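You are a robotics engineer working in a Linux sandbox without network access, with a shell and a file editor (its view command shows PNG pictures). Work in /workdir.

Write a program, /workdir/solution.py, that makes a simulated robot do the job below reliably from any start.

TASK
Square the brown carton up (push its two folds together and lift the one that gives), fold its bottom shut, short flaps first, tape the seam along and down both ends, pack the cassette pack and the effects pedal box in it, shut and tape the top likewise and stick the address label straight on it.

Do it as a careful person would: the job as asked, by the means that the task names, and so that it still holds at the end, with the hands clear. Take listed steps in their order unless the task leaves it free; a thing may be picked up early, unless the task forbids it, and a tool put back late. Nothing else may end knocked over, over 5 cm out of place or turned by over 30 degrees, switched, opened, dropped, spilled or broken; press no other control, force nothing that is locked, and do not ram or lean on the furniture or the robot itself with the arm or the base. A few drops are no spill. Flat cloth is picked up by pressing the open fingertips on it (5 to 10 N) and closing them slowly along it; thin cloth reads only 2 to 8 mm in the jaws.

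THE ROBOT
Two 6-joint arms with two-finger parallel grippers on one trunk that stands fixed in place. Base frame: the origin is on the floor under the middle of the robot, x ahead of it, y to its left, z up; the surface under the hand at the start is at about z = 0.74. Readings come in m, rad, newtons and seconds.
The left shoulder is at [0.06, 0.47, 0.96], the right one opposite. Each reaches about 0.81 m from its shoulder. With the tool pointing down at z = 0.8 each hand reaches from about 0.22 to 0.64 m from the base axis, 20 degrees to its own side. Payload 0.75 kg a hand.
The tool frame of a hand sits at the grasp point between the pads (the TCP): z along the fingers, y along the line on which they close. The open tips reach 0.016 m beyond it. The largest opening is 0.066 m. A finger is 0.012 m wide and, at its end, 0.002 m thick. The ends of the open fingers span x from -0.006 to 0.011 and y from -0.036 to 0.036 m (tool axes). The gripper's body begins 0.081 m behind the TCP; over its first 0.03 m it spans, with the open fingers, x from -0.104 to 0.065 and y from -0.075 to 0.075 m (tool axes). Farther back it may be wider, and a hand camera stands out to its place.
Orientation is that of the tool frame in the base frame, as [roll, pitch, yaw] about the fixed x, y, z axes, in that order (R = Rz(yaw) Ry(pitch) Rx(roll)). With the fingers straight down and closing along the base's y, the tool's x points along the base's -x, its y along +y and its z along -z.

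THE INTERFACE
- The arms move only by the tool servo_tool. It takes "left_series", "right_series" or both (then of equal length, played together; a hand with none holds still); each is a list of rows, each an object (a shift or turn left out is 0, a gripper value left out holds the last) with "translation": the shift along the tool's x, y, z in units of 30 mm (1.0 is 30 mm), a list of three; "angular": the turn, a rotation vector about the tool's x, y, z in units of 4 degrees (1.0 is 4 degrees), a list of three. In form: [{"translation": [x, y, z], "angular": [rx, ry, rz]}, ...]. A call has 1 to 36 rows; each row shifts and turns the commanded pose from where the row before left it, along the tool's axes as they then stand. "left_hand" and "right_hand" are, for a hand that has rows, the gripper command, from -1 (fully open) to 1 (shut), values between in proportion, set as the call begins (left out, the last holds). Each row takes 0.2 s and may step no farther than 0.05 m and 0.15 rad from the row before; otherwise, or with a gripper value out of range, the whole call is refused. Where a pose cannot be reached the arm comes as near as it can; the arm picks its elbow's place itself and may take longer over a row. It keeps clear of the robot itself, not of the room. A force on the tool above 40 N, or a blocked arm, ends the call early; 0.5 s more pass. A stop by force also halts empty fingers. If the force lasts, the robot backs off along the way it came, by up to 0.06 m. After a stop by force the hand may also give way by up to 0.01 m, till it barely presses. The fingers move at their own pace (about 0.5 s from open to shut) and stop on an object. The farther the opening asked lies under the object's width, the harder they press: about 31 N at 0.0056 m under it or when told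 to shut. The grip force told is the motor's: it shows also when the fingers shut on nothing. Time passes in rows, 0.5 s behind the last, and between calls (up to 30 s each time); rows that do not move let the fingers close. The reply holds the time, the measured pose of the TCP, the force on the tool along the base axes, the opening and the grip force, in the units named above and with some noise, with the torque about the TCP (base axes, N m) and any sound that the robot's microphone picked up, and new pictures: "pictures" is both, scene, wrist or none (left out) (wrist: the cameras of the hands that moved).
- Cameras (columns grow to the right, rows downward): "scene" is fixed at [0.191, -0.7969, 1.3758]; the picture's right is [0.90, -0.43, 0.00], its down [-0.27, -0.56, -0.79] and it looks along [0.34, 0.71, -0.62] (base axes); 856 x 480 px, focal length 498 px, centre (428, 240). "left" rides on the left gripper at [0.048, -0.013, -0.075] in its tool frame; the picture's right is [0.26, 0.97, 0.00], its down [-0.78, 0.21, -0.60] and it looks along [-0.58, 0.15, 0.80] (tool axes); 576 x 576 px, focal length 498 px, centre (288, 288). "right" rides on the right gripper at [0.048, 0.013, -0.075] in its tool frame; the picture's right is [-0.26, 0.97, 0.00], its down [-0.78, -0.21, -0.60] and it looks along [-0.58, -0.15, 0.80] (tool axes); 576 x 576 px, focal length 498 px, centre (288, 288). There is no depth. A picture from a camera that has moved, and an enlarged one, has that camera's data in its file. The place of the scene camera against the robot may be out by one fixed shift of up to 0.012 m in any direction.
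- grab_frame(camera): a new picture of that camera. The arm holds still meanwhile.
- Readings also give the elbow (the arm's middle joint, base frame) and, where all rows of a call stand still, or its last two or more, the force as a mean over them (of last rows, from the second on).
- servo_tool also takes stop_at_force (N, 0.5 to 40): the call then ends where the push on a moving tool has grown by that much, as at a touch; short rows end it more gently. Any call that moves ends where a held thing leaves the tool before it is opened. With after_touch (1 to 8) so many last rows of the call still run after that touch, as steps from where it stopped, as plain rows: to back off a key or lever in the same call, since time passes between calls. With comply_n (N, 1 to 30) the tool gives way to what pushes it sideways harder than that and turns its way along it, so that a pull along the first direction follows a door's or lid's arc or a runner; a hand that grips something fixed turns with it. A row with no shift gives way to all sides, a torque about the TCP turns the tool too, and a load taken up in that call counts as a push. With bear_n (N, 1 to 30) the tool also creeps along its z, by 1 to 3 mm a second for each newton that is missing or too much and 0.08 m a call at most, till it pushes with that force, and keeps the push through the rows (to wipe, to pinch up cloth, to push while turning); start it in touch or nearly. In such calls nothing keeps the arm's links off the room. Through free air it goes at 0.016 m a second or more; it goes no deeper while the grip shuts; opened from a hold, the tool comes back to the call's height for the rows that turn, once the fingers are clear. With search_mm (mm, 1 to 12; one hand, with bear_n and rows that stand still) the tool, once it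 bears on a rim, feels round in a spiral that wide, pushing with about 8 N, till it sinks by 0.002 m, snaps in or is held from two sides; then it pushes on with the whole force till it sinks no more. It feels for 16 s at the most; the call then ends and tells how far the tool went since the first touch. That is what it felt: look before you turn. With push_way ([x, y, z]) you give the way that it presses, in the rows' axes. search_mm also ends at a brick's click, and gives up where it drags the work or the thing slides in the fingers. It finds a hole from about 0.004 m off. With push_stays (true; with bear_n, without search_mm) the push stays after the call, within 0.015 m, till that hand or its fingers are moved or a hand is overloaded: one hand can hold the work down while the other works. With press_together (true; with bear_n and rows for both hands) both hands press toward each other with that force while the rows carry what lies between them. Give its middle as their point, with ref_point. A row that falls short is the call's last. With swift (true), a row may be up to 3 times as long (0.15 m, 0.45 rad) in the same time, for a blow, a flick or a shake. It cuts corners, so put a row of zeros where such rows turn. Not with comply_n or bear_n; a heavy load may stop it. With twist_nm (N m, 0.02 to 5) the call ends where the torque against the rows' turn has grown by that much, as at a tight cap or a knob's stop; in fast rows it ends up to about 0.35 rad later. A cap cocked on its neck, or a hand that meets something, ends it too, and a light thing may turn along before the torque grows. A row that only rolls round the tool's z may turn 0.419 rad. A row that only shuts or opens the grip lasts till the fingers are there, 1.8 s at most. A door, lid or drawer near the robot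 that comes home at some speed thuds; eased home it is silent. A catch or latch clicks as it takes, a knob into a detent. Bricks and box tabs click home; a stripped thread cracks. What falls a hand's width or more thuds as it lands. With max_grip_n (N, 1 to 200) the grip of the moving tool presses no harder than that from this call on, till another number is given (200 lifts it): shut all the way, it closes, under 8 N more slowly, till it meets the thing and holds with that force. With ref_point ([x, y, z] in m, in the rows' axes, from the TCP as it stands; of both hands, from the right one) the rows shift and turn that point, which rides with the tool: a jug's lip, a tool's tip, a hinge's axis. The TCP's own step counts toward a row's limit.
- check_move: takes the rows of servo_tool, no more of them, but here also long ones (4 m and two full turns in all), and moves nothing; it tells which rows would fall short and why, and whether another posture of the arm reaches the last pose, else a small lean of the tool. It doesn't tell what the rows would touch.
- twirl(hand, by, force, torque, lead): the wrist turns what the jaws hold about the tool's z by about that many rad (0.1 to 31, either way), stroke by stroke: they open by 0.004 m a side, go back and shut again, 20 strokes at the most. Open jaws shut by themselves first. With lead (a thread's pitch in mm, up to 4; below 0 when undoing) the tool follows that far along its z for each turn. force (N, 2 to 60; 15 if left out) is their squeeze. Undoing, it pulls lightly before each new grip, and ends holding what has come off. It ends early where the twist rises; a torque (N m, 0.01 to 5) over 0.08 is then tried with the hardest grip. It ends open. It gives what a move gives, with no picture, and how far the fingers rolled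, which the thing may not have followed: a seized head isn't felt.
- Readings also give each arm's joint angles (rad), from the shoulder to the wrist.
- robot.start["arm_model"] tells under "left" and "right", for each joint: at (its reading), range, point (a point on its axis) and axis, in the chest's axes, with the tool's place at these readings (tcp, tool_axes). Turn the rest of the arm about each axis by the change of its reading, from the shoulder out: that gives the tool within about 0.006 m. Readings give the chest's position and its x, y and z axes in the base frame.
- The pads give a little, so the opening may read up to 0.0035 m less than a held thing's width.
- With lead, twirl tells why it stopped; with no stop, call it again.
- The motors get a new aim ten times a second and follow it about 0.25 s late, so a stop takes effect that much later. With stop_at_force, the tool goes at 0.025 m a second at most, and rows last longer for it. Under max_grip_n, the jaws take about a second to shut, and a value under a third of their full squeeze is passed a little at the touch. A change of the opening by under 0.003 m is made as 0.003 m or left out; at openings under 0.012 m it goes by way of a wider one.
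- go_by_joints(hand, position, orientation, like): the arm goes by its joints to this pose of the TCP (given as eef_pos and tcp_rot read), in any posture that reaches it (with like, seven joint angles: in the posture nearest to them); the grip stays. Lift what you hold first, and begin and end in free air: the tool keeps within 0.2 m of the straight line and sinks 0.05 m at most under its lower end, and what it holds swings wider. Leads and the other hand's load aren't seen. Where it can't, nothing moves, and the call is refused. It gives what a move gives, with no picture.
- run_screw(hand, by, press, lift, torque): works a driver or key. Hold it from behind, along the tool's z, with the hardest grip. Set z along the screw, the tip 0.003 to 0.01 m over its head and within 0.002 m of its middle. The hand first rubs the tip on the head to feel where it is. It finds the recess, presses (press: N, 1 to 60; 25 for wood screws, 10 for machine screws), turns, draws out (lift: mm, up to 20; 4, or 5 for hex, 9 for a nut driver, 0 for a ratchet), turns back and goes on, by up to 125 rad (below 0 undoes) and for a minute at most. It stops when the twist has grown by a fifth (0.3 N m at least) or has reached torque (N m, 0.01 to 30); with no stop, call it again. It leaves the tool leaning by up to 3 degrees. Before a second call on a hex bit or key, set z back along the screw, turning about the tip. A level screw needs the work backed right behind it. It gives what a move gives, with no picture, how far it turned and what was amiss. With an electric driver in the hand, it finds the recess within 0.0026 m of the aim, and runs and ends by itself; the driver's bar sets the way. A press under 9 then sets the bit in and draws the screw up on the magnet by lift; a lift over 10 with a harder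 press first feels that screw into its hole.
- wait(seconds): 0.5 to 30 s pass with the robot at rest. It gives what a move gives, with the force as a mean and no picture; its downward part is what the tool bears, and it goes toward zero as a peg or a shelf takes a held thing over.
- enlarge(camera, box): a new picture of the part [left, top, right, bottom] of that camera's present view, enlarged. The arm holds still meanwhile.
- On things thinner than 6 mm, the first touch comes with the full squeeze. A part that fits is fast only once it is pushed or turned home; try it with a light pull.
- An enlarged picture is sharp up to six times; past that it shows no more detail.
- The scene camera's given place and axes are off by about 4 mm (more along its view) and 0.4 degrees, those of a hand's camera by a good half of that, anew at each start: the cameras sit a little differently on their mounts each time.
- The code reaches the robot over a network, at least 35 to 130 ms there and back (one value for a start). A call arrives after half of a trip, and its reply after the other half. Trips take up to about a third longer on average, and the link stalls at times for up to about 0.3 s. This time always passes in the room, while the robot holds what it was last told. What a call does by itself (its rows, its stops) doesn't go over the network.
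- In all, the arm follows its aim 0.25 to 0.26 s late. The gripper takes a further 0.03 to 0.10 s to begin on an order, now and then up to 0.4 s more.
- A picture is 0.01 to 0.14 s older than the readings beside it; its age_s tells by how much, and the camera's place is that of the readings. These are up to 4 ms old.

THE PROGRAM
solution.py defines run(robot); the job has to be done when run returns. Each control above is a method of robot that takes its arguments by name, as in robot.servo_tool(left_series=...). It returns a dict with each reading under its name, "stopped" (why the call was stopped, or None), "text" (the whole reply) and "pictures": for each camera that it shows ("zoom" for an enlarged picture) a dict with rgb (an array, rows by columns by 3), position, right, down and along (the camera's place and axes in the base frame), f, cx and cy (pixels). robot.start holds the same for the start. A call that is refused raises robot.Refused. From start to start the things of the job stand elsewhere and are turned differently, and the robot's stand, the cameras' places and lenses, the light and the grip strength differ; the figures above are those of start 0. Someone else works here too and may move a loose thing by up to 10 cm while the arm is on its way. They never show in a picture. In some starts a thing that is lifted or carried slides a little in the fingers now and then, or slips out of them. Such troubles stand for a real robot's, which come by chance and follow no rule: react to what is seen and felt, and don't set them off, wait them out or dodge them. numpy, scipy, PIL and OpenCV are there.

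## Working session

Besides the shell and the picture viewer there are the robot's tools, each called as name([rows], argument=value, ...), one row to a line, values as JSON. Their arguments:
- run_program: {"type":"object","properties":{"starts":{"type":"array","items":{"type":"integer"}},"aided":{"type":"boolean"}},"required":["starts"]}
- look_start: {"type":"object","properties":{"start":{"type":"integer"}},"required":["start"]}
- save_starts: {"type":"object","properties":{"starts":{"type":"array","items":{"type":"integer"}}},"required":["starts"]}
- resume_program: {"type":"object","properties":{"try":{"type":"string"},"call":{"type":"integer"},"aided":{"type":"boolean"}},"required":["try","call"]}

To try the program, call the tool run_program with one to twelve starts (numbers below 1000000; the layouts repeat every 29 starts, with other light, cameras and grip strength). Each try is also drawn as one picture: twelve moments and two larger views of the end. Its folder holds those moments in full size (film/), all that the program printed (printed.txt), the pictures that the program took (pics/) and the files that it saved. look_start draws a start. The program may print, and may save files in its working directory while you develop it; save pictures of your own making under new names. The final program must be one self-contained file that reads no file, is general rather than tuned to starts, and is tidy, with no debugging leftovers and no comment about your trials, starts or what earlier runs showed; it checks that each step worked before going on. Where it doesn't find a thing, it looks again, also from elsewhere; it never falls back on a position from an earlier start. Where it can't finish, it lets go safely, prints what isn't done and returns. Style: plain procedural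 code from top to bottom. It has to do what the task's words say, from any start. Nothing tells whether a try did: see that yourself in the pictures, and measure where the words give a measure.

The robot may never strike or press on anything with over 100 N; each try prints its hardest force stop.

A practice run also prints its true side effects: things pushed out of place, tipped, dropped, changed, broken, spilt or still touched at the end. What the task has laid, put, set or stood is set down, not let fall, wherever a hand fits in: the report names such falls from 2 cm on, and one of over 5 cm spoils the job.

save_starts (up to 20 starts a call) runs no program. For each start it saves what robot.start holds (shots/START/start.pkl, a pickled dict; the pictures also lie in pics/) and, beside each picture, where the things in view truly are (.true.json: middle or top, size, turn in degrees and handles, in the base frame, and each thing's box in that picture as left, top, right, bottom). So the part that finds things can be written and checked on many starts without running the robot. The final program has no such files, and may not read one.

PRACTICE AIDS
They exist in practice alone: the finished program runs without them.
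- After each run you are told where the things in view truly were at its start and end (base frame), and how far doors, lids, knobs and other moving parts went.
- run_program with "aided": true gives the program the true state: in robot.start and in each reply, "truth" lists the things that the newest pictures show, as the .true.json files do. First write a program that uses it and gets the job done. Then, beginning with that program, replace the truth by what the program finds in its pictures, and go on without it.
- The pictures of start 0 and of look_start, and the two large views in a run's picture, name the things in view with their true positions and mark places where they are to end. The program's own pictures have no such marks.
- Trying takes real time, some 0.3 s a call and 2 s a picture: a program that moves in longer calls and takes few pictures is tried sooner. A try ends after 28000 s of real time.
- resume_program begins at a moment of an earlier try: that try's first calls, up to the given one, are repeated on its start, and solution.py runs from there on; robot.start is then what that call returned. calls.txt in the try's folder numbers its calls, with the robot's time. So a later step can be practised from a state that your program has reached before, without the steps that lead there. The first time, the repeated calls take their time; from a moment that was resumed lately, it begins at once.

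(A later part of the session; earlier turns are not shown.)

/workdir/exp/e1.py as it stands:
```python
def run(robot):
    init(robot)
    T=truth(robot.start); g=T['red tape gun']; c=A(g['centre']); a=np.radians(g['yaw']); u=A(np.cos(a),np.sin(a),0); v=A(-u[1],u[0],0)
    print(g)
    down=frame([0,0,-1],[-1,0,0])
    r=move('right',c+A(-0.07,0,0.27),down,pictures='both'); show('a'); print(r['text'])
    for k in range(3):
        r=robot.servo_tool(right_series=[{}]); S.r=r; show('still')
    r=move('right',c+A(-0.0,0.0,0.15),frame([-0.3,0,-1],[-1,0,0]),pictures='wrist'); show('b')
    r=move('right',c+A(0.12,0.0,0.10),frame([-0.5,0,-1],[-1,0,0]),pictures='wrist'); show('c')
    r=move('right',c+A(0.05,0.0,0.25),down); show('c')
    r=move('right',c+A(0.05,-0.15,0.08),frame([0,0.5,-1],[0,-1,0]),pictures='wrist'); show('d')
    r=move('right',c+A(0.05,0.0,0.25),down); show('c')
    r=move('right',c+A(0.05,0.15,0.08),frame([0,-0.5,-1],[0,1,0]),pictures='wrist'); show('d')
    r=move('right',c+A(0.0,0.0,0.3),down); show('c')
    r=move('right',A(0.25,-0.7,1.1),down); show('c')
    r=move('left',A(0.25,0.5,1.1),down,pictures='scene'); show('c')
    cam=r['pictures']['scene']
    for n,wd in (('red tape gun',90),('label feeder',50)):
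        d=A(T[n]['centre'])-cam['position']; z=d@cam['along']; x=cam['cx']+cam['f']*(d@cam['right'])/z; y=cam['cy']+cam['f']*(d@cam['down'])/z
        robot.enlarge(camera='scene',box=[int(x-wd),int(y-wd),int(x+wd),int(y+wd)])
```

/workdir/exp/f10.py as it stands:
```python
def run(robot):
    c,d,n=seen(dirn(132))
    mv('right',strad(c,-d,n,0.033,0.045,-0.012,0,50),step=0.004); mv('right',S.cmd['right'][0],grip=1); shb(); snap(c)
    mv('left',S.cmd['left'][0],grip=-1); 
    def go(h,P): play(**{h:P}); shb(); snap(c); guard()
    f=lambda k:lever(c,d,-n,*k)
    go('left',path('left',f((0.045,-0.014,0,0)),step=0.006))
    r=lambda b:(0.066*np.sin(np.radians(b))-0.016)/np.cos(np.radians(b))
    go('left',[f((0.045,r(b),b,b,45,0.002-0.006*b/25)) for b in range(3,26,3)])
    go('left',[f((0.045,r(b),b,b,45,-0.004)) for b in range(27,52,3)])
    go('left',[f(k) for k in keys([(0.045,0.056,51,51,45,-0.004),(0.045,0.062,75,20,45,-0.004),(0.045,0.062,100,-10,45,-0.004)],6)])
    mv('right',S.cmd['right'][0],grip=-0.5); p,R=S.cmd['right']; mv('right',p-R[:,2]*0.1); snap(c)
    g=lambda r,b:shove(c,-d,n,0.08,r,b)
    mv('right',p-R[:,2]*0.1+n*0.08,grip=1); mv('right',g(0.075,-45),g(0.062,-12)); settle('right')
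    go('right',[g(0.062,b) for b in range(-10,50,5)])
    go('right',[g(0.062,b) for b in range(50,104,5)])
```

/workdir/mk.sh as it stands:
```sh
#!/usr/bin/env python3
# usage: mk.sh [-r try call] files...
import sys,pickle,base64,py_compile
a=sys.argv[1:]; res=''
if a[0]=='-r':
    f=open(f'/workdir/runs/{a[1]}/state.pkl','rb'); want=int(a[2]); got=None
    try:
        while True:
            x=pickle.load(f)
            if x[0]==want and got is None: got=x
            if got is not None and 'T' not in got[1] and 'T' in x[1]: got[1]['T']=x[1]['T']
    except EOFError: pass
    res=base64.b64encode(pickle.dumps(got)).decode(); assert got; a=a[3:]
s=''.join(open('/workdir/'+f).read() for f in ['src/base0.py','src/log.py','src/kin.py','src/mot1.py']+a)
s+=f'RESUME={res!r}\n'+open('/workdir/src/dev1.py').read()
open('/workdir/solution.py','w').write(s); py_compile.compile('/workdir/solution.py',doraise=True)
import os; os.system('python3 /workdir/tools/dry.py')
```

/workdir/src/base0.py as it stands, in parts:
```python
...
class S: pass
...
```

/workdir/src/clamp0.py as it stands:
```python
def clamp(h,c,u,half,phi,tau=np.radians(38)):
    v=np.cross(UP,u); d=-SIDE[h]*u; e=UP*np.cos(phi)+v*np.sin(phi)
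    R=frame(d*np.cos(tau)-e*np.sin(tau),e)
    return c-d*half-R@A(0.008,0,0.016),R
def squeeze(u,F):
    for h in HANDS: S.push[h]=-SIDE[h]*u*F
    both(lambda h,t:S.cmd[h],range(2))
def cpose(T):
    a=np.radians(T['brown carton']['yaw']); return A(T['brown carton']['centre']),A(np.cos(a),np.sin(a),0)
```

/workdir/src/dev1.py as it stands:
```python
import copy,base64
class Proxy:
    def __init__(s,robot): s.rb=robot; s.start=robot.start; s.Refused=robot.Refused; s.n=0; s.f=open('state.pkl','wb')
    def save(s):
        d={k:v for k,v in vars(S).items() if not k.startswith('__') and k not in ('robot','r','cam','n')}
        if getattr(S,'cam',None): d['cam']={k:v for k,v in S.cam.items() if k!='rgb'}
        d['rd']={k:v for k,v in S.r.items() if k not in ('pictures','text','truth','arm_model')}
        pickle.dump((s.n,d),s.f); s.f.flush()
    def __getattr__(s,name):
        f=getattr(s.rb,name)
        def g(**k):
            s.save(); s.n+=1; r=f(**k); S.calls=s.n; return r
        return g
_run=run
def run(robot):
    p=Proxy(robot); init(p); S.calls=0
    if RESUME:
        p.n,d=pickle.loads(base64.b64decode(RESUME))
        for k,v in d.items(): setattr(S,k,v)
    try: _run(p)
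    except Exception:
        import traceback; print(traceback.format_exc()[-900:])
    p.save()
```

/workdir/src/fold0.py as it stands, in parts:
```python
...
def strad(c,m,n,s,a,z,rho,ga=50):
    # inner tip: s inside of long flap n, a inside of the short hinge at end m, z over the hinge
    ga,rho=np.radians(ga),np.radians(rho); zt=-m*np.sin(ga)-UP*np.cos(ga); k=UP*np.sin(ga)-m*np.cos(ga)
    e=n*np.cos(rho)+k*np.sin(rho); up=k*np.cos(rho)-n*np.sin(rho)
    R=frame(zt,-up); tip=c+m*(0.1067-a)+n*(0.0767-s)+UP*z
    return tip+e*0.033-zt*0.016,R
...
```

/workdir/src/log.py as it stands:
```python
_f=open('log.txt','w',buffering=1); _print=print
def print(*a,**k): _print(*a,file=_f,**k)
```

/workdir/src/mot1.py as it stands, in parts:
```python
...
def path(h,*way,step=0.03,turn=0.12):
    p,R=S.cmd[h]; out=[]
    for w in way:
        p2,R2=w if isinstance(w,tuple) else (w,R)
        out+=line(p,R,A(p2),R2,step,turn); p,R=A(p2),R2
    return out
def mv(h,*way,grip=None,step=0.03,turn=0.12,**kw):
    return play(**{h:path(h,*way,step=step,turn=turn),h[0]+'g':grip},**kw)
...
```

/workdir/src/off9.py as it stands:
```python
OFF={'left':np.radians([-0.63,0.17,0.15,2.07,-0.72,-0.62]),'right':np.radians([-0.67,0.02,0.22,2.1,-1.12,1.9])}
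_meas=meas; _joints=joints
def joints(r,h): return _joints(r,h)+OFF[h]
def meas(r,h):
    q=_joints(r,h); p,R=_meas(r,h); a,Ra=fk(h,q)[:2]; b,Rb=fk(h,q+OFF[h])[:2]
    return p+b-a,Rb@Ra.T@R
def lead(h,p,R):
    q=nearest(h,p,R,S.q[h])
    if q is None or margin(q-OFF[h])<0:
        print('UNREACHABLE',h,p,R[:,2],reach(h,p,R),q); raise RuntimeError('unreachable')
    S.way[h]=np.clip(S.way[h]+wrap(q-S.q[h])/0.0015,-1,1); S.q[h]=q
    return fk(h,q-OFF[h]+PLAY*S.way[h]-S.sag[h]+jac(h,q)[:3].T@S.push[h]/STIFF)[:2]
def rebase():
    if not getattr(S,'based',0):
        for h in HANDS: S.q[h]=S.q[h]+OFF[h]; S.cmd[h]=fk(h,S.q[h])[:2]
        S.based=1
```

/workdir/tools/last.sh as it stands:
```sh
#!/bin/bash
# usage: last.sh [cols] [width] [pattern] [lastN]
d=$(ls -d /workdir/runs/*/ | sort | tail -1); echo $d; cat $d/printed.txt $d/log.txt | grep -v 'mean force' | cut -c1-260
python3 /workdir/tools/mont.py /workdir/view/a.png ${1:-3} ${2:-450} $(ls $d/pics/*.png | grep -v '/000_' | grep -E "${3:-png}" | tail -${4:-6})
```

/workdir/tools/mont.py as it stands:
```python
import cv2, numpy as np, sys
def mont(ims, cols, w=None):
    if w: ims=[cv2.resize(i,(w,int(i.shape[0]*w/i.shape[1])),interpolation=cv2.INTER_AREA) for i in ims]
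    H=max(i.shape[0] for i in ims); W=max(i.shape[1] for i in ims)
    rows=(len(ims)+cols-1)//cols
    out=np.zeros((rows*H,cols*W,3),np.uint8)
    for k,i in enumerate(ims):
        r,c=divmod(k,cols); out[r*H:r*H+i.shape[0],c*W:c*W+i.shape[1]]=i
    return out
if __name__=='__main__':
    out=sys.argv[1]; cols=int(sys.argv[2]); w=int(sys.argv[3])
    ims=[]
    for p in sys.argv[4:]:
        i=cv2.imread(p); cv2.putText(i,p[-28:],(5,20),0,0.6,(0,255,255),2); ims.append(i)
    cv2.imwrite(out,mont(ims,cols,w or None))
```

View /workdir/view/a.png

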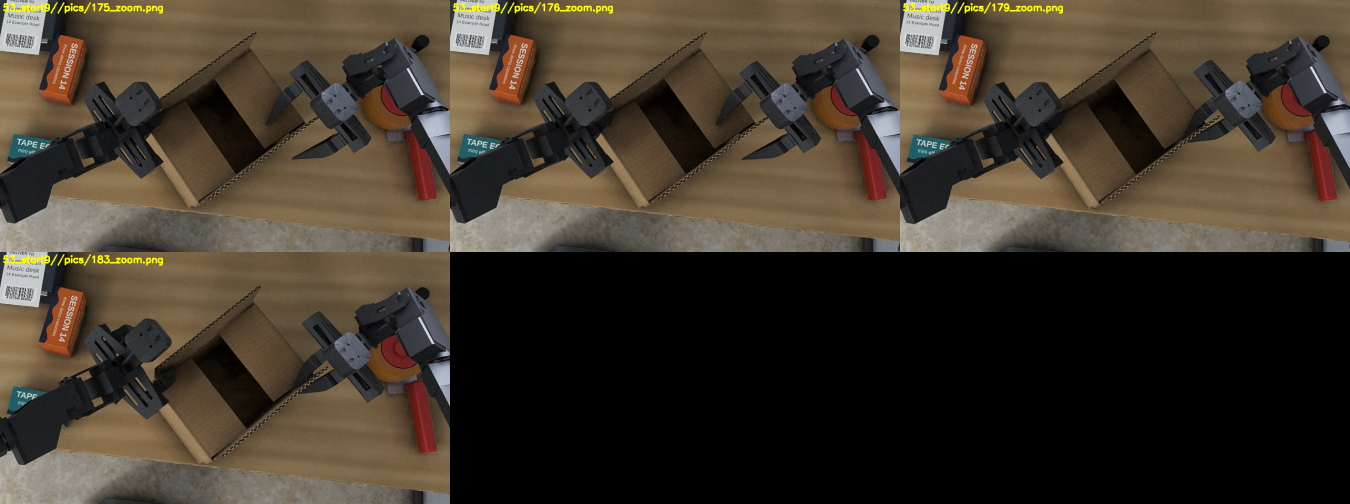

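```bash
cd /workdir && python3 - <<'E'
s=open('exp/f10.py').read()
s=s.replace("""    mv('left',S.cmd['left'][0],grip=-1); 
""","""    mv('left',S.cmd['left'][0],grip=0.6); mv('left',strad(c,d,-n,0.033,0.02,0.045,0,50),step=0.01)
""").replace("go('left',path('left',f((0.045,-0.014,0,0)),step=0.006))","mv('left',S.cmd['left'][0],grip=-1); go('left',path('left',f((0.025,0.045,0,0,45,0.008)),f((0.05,0.02,0,0,45,0.008)),f((0.05,-0.016,0,0,45,0.008)),step=0.008))").replace("0.045,r(b)","0.05,r(b)").replace("(0.045,0.0","(0.05,0.0").replace("mv('right',S.cmd['right'][0],grip=-0.5)","mv('right',S.cmd['right'][0],grip=0.6)")
open('exp/f10.py','w').write(s)
E
./mk.sh -r 052_start9 142 src/off9.py src/clamp0.py src/fold0.py exp/f10.py
```

```text
dry ok
```

resume_program(try="052_start9", call=142, aided=true)

```text
start 9: the program ran to its end; ended at 344 s after 9 calls; force stops 0; side effects: post carton back is still touched; post carton back bottom is still touched; post carton right bottom is still touched; post carton left bottom is still touched; post carton front bottom is still touched; picture: runs/054_start9/film.png
truly, at the start (base frame, m): brown carton middle [0.49, -0.055, 0.742], turned -90.0 degrees; cassette pack middle [0.548, 0.108, 0.775], turned 164.0 degrees; brown carton inside top [0.445, -0.055, 0.818], turned -90.0 degrees; effects pedal box middle [0.387, 0.18, 0.764], turned -94.0 degrees; address label middle [0.62, 0.24, 0.815], turned -90.0 degrees; brown carton back bottom flap middle [0.401, -0.205, 0.751], turned to 0.0 degrees (shut 90.0, open 0.0); brown carton front bottom flap middle [0.401, -0.055, 0.742], turned to 0.0 degrees (shut 90.0, open 0.0); brown carton back wall middle [0.49, -0.205, 0.751], turned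 to 178.0 degrees (shut 90.0, open 0.0); brown carton left bottom flap middle [0.405, -0.025, 0.748], turned to 0.0 degrees (shut 90.0, open 0.0); brown carton left wall middle [0.49, -0.025, 0.748], turned to 2.0 degrees (shut 90.0, open 0.0); brown carton back top flap middle [0.579, -0.205, 0.751], turned to 0.0 degrees (shut 90.0, open 0.0); brown carton front top flap middle [0.579, -0.055, 0.742], turned to 0.0 degrees (shut 90.0, open 0.0); brown carton left top flap middle [0.575, -0.025, 0.748], turned to 0.0 degrees (shut 90.0, open 0.0); label feeder middle [0.646, 0.24, 0.777], turned -90.0 degrees; red tape gun middle [0.529, -0.486, 0.769], turned 10.0 degrees
truly, at the end (base frame, m): brown carton middle [0.484, -0.086, 0.877], turned 141.0 degrees; cassette pack middle [0.551, 0.159, 0.775], turned 172.0 degrees; brown carton inside top [0.439, -0.15, 0.919], turned 141.0 degrees; effects pedal box middle [0.387, 0.18, 0.764], turned -94.0 degrees; address label middle [0.62, 0.24, 0.815], turned -90.0 degrees; brown carton front bottom flap middle [0.489, -0.096, 0.965], turned to 3.8 degrees (shut 90.0, open 0.0); brown carton left bottom flap middle [0.492, -0.189, 0.904], turned to 105.5 degrees (shut 90.0, open 0.0); brown carton back bottom flap middle [0.389, -0.21, 0.962], turned to -1.1 degrees (shut 90.0, open 0.0); brown carton back wall middle [0.383, -0.201, 0.873], turned to 92.7 degrees (shut 90.0, open 0.0); brown carton left wall middle [0.517, -0.21, 0.863], turned to 87.3 degrees (shut 90.0, open 0.0); brown carton right bottom flap middle [0.382, -0.106, 0.925], turned to 96.6 degrees (shut 90.0, open 0.0); brown carton right wall middle [0.351, -0.077, 0.888], turned to 87.3 degrees (shut 90.0, open 0.0); brown carton front top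 flap middle [0.478, -0.077, 0.789], turned to 0.5 degrees (shut 90.0, open 0.0); brown carton back top flap middle [0.384, -0.184, 0.787], turned to 17.9 degrees (shut 90.0, open 0.0); brown carton right top flap middle [0.345, -0.069, 0.803], turned to -0.0 degrees (shut 90.0, open 0.0); red tape gun middle [0.529, -0.486, 0.769], turned 10.0 degrees
truly, parts that move: brown carton back bottom flap turns from 90 (shut) to 0 (open) degrees: 0 at the start, -1.3 to 0 on the way, -1.1 at the end; brown carton front bottom flap turns from 90 (shut) to 0 (open) degrees: 0 at the start, -5.1 to 3.8 on the way, 3.8 at the end; brown carton back wall turns from 90 (shut) to 0 (open) degrees: 178 at the start, 92.6 to 178 on the way, 92.7 at the end; brown carton left bottom flap turns from 90 (shut) to 0 (open) degrees: 0 at the start, 0 to 107 on the way, 105.5 at the end; brown carton left wall turns from 90 (shut) to 0 (open) degrees: 2 at the start, 2 to 87.4 on the way, 87.3 at the end; brown carton back top flap turns from 90 (shut) to 0 (open) degrees: 0 at the start, -0.5 to 17.9 on the way, 17.9 at the end; brown carton front top flap turns from 90 (shut) to 0 (open) degrees: 0 at the start, 0 to 0.9 on the way, 0.5 at the end; brown carton left top flap turns from 90 (shut) to 0 (open) degrees: 0 at the start, 0 to 3.1 on the way, 3.1 at the end
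```

```bash
cd /workdir && tools/last.sh 3 450 zoom 6
```

```text
/workdir/runs/054_start9/
   T[143]: brown carton [0.509, -0.088, 0.866] yaw 132.0 tilt 90 | bb=-1 bt=-0 bw=93 fb=-0 ft=1 lb=104 lt=1 lw=87 rb=98 rt=-0 rw=87 
[145]  l p [ 0.457 -0.027  0.924] err [ 5.5 -1.5 10.3] [-0.8 -1.1  0.2] F [1.1, -0.1, 8.9] w 0.0026 32.7
[145]  r p [ 0.443 -0.239  0.917] err [1.  4.3 5.5] [ 0.7 -0.5  0.5] F [-6.8, 0.1, 5.1] w 0.0026 32.6
   T[146]: brown carton [0.509, -0.088, 0.866] yaw 132.0 tilt 90 | bb=-1 bt=-0 bw=93 fb=-0 ft=1 lb=105 lt=1 lw=87 rb=98 rt=-0 rw=87 
[150]  l p [ 0.47  -0.039  0.939] err [26.7 13.3 27.6] [-1.4 -2.4  2. ] F [2.9, 15.8, 17.9] w 0.0638 0.0
[150]  r p [ 0.445 -0.25   0.915] err [ 2.6 -6.4  3.6] [ 0.5 -1.2  1.7] F [-5.4, -10.5, 6.7] w 0.0041 33.4
   T[151]: brown carton [0.484, -0.085, 0.877] yaw 141.0 tilt 92 | bb=-1 bt=18 bw=93 fb=4 ft=0 lb=106 lw=87 rb=97 rt=-0 rw=87 
Traceback (most recent call last):
  File "solution.py", line 318, in run
    try: _run(p)
         ~~~~^^^
  File "solution.py", line 288, in run
    mv('left',S.cmd['left'][0],grip=-1); go('left',path('left',f((0.025,0.045,0,0,45,0.008)),f((0.05,0.02,0,0,45,0.008)),f((0.05,-0.016,0,0,45,0.008)),step=0.008))
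                                         ~~^^^^^^^^^^^^^^^^^^^^^^^^^^^^^^^^^^^^^^^^^^^^^^^^^^^^^^^^^^^^^^^^^^^^^^^^^^^^^^^^^^^^^^^^^^^^^^^^^^^^^^^^^^^^^^^^^^^^^^^^
  File "solution.py", line 286, in go
    def go(h,P): play(**{h:P}); shb(); snap(c); guard()
                                                ~~~~~^^
  File "solution.py", line 269, in guard
    if S.r['stopped'] or np.linalg.norm(meas(S.r,h)[0]-S.cmd[h][0])>lim: raise RuntimeError('lag')
                                                                         ^^^^^^^^^^^^^^^^^^^^^^^^^
RuntimeError: lag
```

View /workdir/view/a.png

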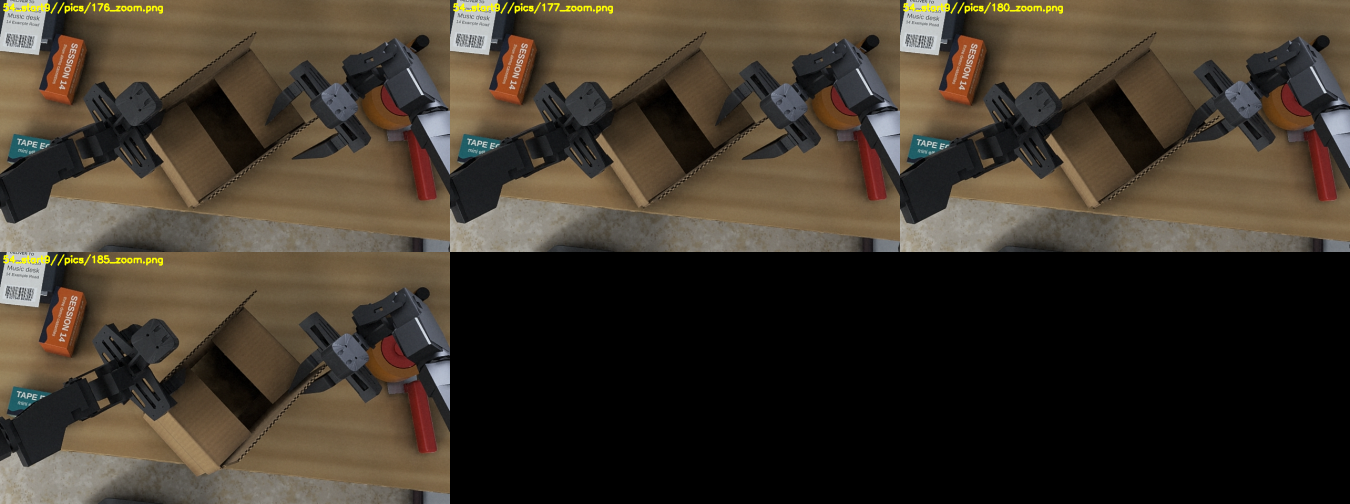

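```bash
cd /workdir; ls; ls src exp tools; cat mk.sh; wc -l src/*.py
```

```text
__pycache__
exp
mk.sh
pics
runs
shots
solution.py
src
start0
tools
view
exp:
c1.py
c2.py
cal1.py
e1.py
e2.py
e3.py
e4.py
f1.py
f10.py
f2.py
f3.py
f4.py
f5.py
f6.py
f7.py
f8.py
f9.py
g1.py
g2.py
id1.py
id2.py
k1.py
p1.py
s1.py
s2.py
s3.py
t1.py

src:
base0.py
clamp0.py
dev1.py
fold0.py
gun0.py
kin.py
log.py
mot0.py
mot1.py
off9.py

tools:
cal.py
cal2.py
cal3.py
dev.py
dry.py
last.sh
mont.py
ov.py
plan.py
st.py
tplan.py
#!/usr/bin/env python3
# usage: mk.sh [-r try call] files...
import sys,pickle,base64,py_compile
a=sys.argv[1:]; res=''
if a[0]=='-r':
    f=open(f'/workdir/runs/{a[1]}/state.pkl','rb'); want=int(a[2]); got=None
    try:
        while True:
            x=pickle.load(f)
            if x[0]==want and got is None: got=x
            if got is not None and 'T' not in got[1] and 'T' in x[1]: got[1]['T']=x[1]['T']
    except EOFError: pass
    res=base64.b64encode(pickle.dumps(got)).decode(); assert got; a=a[3:]
s=''.join(open('/workdir/'+f).read() for f in ['src/base0.py','src/log.py','src/kin.py','src/mot1.py']+a)
s+=f'RESUME={res!r}\n'+open('/workdir/src/dev1.py').read()
open('/workdir/solution.py','w').write(s); py_compile.compile('/workdir/solution.py',doraise=True)
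import os; os.system('python3 /workdir/tools/dry.py')
   41 src/base0.py
    9 src/clamp0.py
   23 src/dev1.py
   45 src/fold0.py
   31 src/gun0.py
   43 src/kin.py
    2 src/log.py
   95 src/mot0.py
  125 src/mot1.py
   16 src/off9.py
  430 total
```

```bash
cd /workdir; cat src/base0.py src/log.py src/kin.py src/mot1.py src/off9.py src/dev1.py
```

```text
import numpy as np, cv2, json, pickle
from scipy.spatial.transform import Rotation as Rot
np.set_printoptions(precision=4, suppress=True, linewidth=200)
A=lambda *a: np.array(a[0] if len(a)==1 else a, float)
def unit(v):
    v=np.asarray(v,float); return v/np.linalg.norm(v)
def rv(v): return Rot.from_rotvec(v).as_matrix()
def vr(R): return Rot.from_matrix(R).as_rotvec()
def Rz(a): return rv([0,0,a])
def frame(z,x):
    z=unit(z); x=unit(np.asarray(x,float)-z*np.dot(x,z)); return np.column_stack([x,np.cross(z,x),z])
def meas(r,h): return A(r[h+'_eef_pos']), Rot.from_euler('xyz',r[h+'_tcp_rot']).as_matrix()
class S: pass
def init(robot):
    S.robot=robot; S.r=robot.start; S.n=0
    S.cmd={h:meas(S.r,h) for h in ('left','right')}
def rows_to(p,R,path):
    rows=[]
    for p2,R2 in path:
        rows.append({'translation':[float(x) for x in R.T@(p2-p)/0.03],'angular':[float(x) for x in vr(R.T@R2)/np.radians(4)]})
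        p,R=p2,R2
    return rows
def line(p,R,p2,R2,step=0.03,turn=0.12,n=None):
    w=vr(R.T@R2)
    n=n or max(1,int(np.ceil(max(np.linalg.norm(p2-p)/step,np.linalg.norm(w)/turn))))
    return [(p+(p2-p)*k/n,R@rv(w*k/n)) for k in range(1,n+1)]
def show(tag=''):
    r=S.r
    for h in ('left','right'):
        p,R=meas(r,h); pc,Rc=S.cmd[h]
        print(tag,h,'p',p,'err',p-pc,np.degrees(vr(R@Rc.T)).round(1),'F',r[h+'_contact_force'],'w',r[h+'_width'],'stop',r['stopped'])
def move(h,p2,R2=None,grip=None,step=0.03,turn=0.12,**kw):
    p,R=S.cmd[h]
    if R2 is None: R2=R
    path=line(p,R,A(p2),R2,step,turn)
    for i in range(0,len(path),36):
        a={h+'_series':rows_to(*S.cmd[h],path[i:i+36])}
        if grip is not None: a[h+'_hand']=grip
        S.r=S.robot.servo_tool(**a,**kw); S.cmd[h]=path[i:i+36][-1]
    return S.r
def truth(r): return {t['name']:t for t in r.get('truth',[])}
_f=open('log.txt','w',buffering=1); _print=print
def print(*a,**k): _print(*a,file=_f,**k)
def Ry(a): return rv([0,a,0])
def Rx(a): return rv([a,0,0])
SIDE={'left':-1.0,'right':1.0}
SHOULDER={'left':A(0.06,0.47,0.96),'right':A(0.06,-0.47,0.96)}
UPPER,BEND,FORE,HAND=0.30585,0.1959,0.3,0.1997
LIMITS=A([[-3.05,3.05],[-1.815,1.22],[0.035,3.10],[-3.05,3.05],[-1.83,2.199],[-3.05,3.05]])
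def joints(r,h):
    q=A(r[h+'_joint angles'])[[0,1,3,4,5,6]]; s=SIDE[h]
    return q*A(s,1,1,s,1,s)
def fk(h,q):
    B=Rz(q[0]); e=SHOULDER[h]+B@Ry(q[1]+BEND)@A(0,0,UPPER)
    F=B@Ry(q[1]+q[2]); w=e+F[:,2]*FORE
    R=F@Rz(q[3])@Ry(q[4])@Rz(q[5])
    return w+R[:,2]*HAND,R,e,w
def wrap(a): return (a+np.pi)%(2*np.pi)-np.pi
def ik(h,p,R):
    d=p-R[:,2]*HAND-SHOULDER[h]; D=np.linalg.norm(d)
    if D>=UPPER+FORE-1e-4 or D<0.03: return []
    q0=np.arctan2(d[1],d[0]); el=np.arctan2(np.hypot(d[0],d[1]),d[2])
    a=np.arccos((UPPER**2+D*D-FORE**2)/(2*UPPER*D)); b=np.arccos((FORE**2+D*D-UPPER**2)/(2*FORE*D))
    q1=el-a-BEND; q2=el+b-q1
    M=(Rz(q0)@Ry(q1+q2)).T@R
    q4=np.arccos(np.clip(M[2,2],-1,1)); q3=np.arctan2(M[1,2],M[0,2]); q5=np.arctan2(M[2,1],-M[2,0])
    return [A(q0,q1,q2,q3,q4,q5),A(q0,q1,q2,wrap(q3+np.pi),-q4,wrap(q5+np.pi))]
def margin(q): return min((q-LIMITS[:,0]).min(),(LIMITS[:,1]-q).min())
def reach(h,p,R): return UPPER+FORE-np.linalg.norm(p-R[:,2]*HAND-SHOULDER[h])
def project(cam,P):
    d=A(P)-cam['position']; z=d@A(cam['along'])
    return np.stack([cam['cx']+cam['f']*(d@A(cam['right']))/z,cam['cy']+cam['f']*(d@A(cam['down']))/z],-1)
def ray(cam,px):
    px=A(px); return A(cam['along'])+((px[...,0:1]-cam['cx'])*A(cam['right'])+(px[...,1:2]-cam['cy'])*A(cam['down']))/cam['f']
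def on_plane(cam,px,z):
    d=ray(cam,px); return A(cam['position'])+d*((z-cam['position'][2])/d[...,2:3])
def zoom(P,half=0.15,camera='scene',cam=None):
    cam=cam or S.cam
    c=project(cam,P); s=half*cam['f']/((A(P)-cam['position'])@A(cam['along']))
    H,W=(480,856) if camera=='scene' else (576,576)
    box=[int(max(0,c[0]-s*W/H)),int(max(0,c[1]-s)),int(min(W,c[0]+s*W/H)),int(min(H,c[1]+s))]
    return S.robot.enlarge(camera=camera,box=box)
def jac(h,q):
    p,R,e,w=fk(h,q); B=Rz(q[0]); F=B@Ry(q[1]+q[2])
    ax=[A(0,0,1),B[:,1],B[:,1],F[:,2],(F@Rz(q[3]))[:,1],R[:,2]]; at=[SHOULDER[h],SHOULDER[h],e,w,w,w]
    return np.array([np.r_[np.cross(a,p-o),a] for a,o in zip(ax,at)]).T
import re
HANDS=('left','right')
UP=A(0,0,1)
DOWN=frame([0,0,-1],[-1,0,0])
PLAY=A(0.0025,0.019,0.0065,0.004,0.004,0.003); SAG=A(-0.001,0.007,0.003,0.003,0.002,-0.001)
STIFF=A(200,150,150,45,50,10)
_init=init
def init(robot):
    _init(robot); S.sent=dict(S.cmd); S.q={h:joints(S.r,h) for h in HANDS}
    S.way={h:np.zeros(6) for h in HANDS}; S.sag={h:np.zeros(6) for h in HANDS}
    S.push={h:np.zeros(3) for h in HANDS}
    S.cam=robot.start['pictures'].get('scene')
def nearest(h,p,R,q):
    s=ik(h,p,R)
    if not s: return None
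    return min(s,key=lambda x:np.abs(wrap(x-q))[3:].sum())
def lead(h,p,R):
    q=nearest(h,p,R,S.q[h])
    if q is None or margin(q)<0:
        print('UNREACHABLE',h,p,R[:,2],reach(h,p,R),q); raise RuntimeError('unreachable')
    S.way[h]=np.clip(S.way[h]+wrap(q-S.q[h])/0.0015,-1,1); S.q[h]=q
    return fk(h,q+PLAY*S.way[h]-S.sag[h]+jac(h,q)[:3].T@S.push[h]/STIFF)[:2]
def play(left=None,right=None,lg=None,rg=None,**kw):
    S.robot.save()
    paths={h:list(p) for h,p in (('left',left),('right',right)) if p}
    n=max(len(p) for p in paths.values())
    last={h:S.sent[h] for h in paths}; out={h:[] for h in paths}
    for k in range(n):
        nxt={h:lead(h,*p[min(k,len(p)-1)]) for h,p in paths.items()}
        m=max(len(line(*last[h],*nxt[h],0.048,0.145)) for h in paths)
        for h in paths: out[h]+=line(*last[h],*nxt[h],n=m)
        last=nxt
    n=len(out[h]); pics=kw.pop('pictures',None)
    for h in paths: S.cmd[h]=paths[h][-1]
    for i in range(0,n,36):
        a={}
        for h,g in (('left',lg),('right',rg)):
            if h in paths:
                a[h+'_series']=rows_to(*S.sent[h],out[h][i:i+36])
                if g is not None: a[h+'_hand']=g
        if pics and i+36>=n: a['pictures']=pics
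        S.r=S.robot.servo_tool(**a,**kw); S.n+=1
        for h in paths: S.sent[h]=out[h][i:i+36][-1]
        L=[l for l in S.r['text'].split('\n') if not re.match(r'(left|right)_(eef_pos|tcp_rot|contact_force|torque|width|gripper_force|joint angles|elbow)|chest|time_s|(left|right) joints allow|stopped',l)]
        if L: print('   text:',L)
        if 'out of reach' in S.r['text']: raise RuntimeError('desync')
        if S.r['stopped']:
            print('STOPPED',S.r['stopped'][:90])
            for h in paths: S.cmd[h]=meas(S.r,h); S.sent[h]=_meas(S.r,h); S.q[h]=joints(S.r,h); S.way[h]*=0; S.sag[h]*=0
            break
    return S.r
def path(h,*way,step=0.03,turn=0.12):
    p,R=S.cmd[h]; out=[]
    for w in way:
        p2,R2=w if isinstance(w,tuple) else (w,R)
        out+=line(p,R,A(p2),R2,step,turn); p,R=A(p2),R2
    return out
def mv(h,*way,grip=None,step=0.03,turn=0.12,**kw):
    return play(**{h:path(h,*way,step=step,turn=turn),h[0]+'g':grip},**kw)
def settle(h,n=2,tol=0.0012):
    for k in range(n):
        p,R=meas(S.r,h)
        if np.linalg.norm(p-S.cmd[h][0])<tol: return
        q=nearest(h,p,R,S.q[h]); S.sag[h]=S.sag[h]+wrap(q-S.q[h]); S.q[h]=q
        play(**{h:[S.cmd[h]]})
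def jpath(h,p2,R2,flip=None):
    q=joints(S.r,h); p,R=S.cmd[h]
    q=min(ik(h,p,R),key=lambda s:np.abs(wrap(s-q)).sum())
    s=[x for x in ik(h,A(p2),R2) if margin(x)>0]
    q2=min(s,key=lambda s:np.abs(s-q).sum()) if flip is None else ik(h,A(p2),R2)[flip]
    n=2
    while True:
        out=[fk(h,q+(q2-q)*k/n)[:2] for k in range(n+1)]
        if all(np.linalg.norm(a[0]-b[0])<0.04 and np.linalg.norm(vr(a[1].T@b[1]))<0.13 for a,b in zip(out,out[1:])) and np.abs(q2-q).max()/n<0.2: return out[1:]
        n+=1
def jmv(h,p2,R2,grip=None,flip=None,**kw): return play(**{h:jpath(h,p2,R2,flip),h[0]+'g':grip},**kw)
def sh(h,tag=''):
    r=S.r; p,R=meas(r,h); pc,Rc=S.cmd[h]
    print(f'[{S.calls}]',tag,h[0],'p',p.round(3),'err',((p-pc)*1000).round(1),np.degrees(vr(R@Rc.T)).round(1),'F',r[h+'_contact_force'],'w',r[h+'_width'],r[h+'_gripper_force'])
def tr(r,names=('brown carton',)):
    T=truth(r); S.T={**getattr(S,"T",{}),**T}; s=""
    for n in names:
        if n in T: t=T[n]; s+=f"{n} {t['centre']} yaw {t['yaw']} tilt {t['tilt']} | "
    for n,t in sorted(T.items()):
        if 'now' in t: w=n.split()[2:]; s+=''.join(x[0] for x in w[:2])+f"={t['now']:.0f} "
    print(f"   T[{S.calls}]:",s); return T
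def snap(P,half=0.2,names=('brown carton',)):
    r=zoom(P,half,cam=S.cam); S.n+=1; return tr(r,names)
def pic(c):
    r=S.robot.grab_frame(camera=c); S.n+=1
    if c=='scene': S.cam=r['pictures']['scene']
    return r
def opening(w): return float(np.clip(1-2*w/0.066,-1,1))
def touch(h,d=-UP,far=0.04,step=0.004,lag=0.004,coarse=0):
    if coarse: mv(h,S.cmd[h][0]+d*coarse,step=0.008)
    for k in range(int(far/step)):
        mv(h,S.cmd[h][0]+d*step)
        if (S.cmd[h][0]-meas(S.r,h)[0])@d>lag: return True
    return False
def cam_in_tool(h):
    s=SIDE[h]
    Ct=np.column_stack([[-0.26*s,0.97,0],[-0.78,-0.21*s,-0.6],[-0.58,-0.15*s,0.8]]); U,_,V=np.linalg.svd(Ct)
    return A(0.048,0.013*s,-0.075),U@V
def lookpose(h,pos,look,zmin=0.77):
    best=None; pc,Ct=cam_in_tool(h)
    for roll in np.radians(np.arange(0,360,10)):
        al=unit(look-pos); x=unit(np.cross(al,[0.3,1,0.1])); x=rv(al*roll)@x
        R=np.column_stack([x,np.cross(al,x),al])@Ct.T; p=pos-R@pc
        pts=p+A([[0,0.036,0.016],[0,-0.036,0.016],[0.065,0,-0.075],[-0.104,0,-0.1],[0.025,0.075,-0.08],[0.025,-0.075,-0.08],[-0.025,0.075,-0.08],[-0.025,-0.075,-0.08],[0.03,0.03,-0.2],[-0.03,-0.03,-0.2]])@R.T
        for q in ik(h,p,R)[:1]:
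            if pts[:,2].min()>zmin and margin(q)>0.1:
                sc=min(margin(q),reach(h,p,R)*10)-0.1*abs(q[5])-0.1*abs(q[3])
                if best is None or sc>best[0]: best=(sc,p,R)
    return best and best[1:]
def goz(h,z,tol=0.0012,n=8):
    for k in range(n):
        e=z-meas(S.r,h)[0][2]
        if abs(e)<tol: return
        mv(h,S.cmd[h][0]+UP*np.clip(e*1.2,-0.008,0.008))

def both(f,ts,**kw): return play(**{h:[f(h,t) for t in ts] for h in HANDS},**kw)
def jboth(f,**kw): return play(**{h:jpath(h,*f(h)) for h in HANDS},**kw)
def mboth(f,step=0.02,**kw): return play(**{h:path(h,f(h),step=step) for h in HANDS},**kw)
def shb(tag=''):
    for h in HANDS: sh(h,tag)
OFF={'left':np.radians([-0.63,0.17,0.15,2.07,-0.72,-0.62]),'right':np.radians([-0.67,0.02,0.22,2.1,-1.12,1.9])}
_meas=meas; _joints=joints
def joints(r,h): return _joints(r,h)+OFF[h]
def meas(r,h):
    q=_joints(r,h); p,R=_meas(r,h); a,Ra=fk(h,q)[:2]; b,Rb=fk(h,q+OFF[h])[:2]
    return p+b-a,Rb@Ra.T@R
def lead(h,p,R):
    q=nearest(h,p,R,S.q[h])
    if q is None or margin(q-OFF[h])<0:
        print('UNREACHABLE',h,p,R[:,2],reach(h,p,R),q); raise RuntimeError('unreachable')
    S.way[h]=np.clip(S.way[h]+wrap(q-S.q[h])/0.0015,-1,1); S.q[h]=q
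    return fk(h,q-OFF[h]+PLAY*S.way[h]-S.sag[h]+jac(h,q)[:3].T@S.push[h]/STIFF)[:2]
def rebase():
    if not getattr(S,'based',0):
        for h in HANDS: S.q[h]=S.q[h]+OFF[h]; S.cmd[h]=fk(h,S.q[h])[:2]
        S.based=1
import copy,base64
class Proxy:
    def __init__(s,robot): s.rb=robot; s.start=robot.start; s.Refused=robot.Refused; s.n=0; s.f=open('state.pkl','wb')
    def save(s):
        d={k:v for k,v in vars(S).items() if not k.startswith('__') and k not in ('robot','r','cam','n')}
        if getattr(S,'cam',None): d['cam']={k:v for k,v in S.cam.items() if k!='rgb'}
        d['rd']={k:v for k,v in S.r.items() if k not in ('pictures','text','truth','arm_model')}
        pickle.dump((s.n,d),s.f); s.f.flush()
    def __getattr__(s,name):
        f=getattr(s.rb,name)
        def g(**k):
            s.save(); s.n+=1; r=f(**k); S.calls=s.n; return r
        return g
_run=run
def run(robot):
    p=Proxy(robot); init(p); S.calls=0
    if RESUME:
        p.n,d=pickle.loads(base64.b64decode(RESUME))
        for k,v in d.items(): setattr(S,k,v)
    try: _run(p)
    except Exception:
        import traceback; print(traceback.format_exc()[-900:])
    p.save()
```

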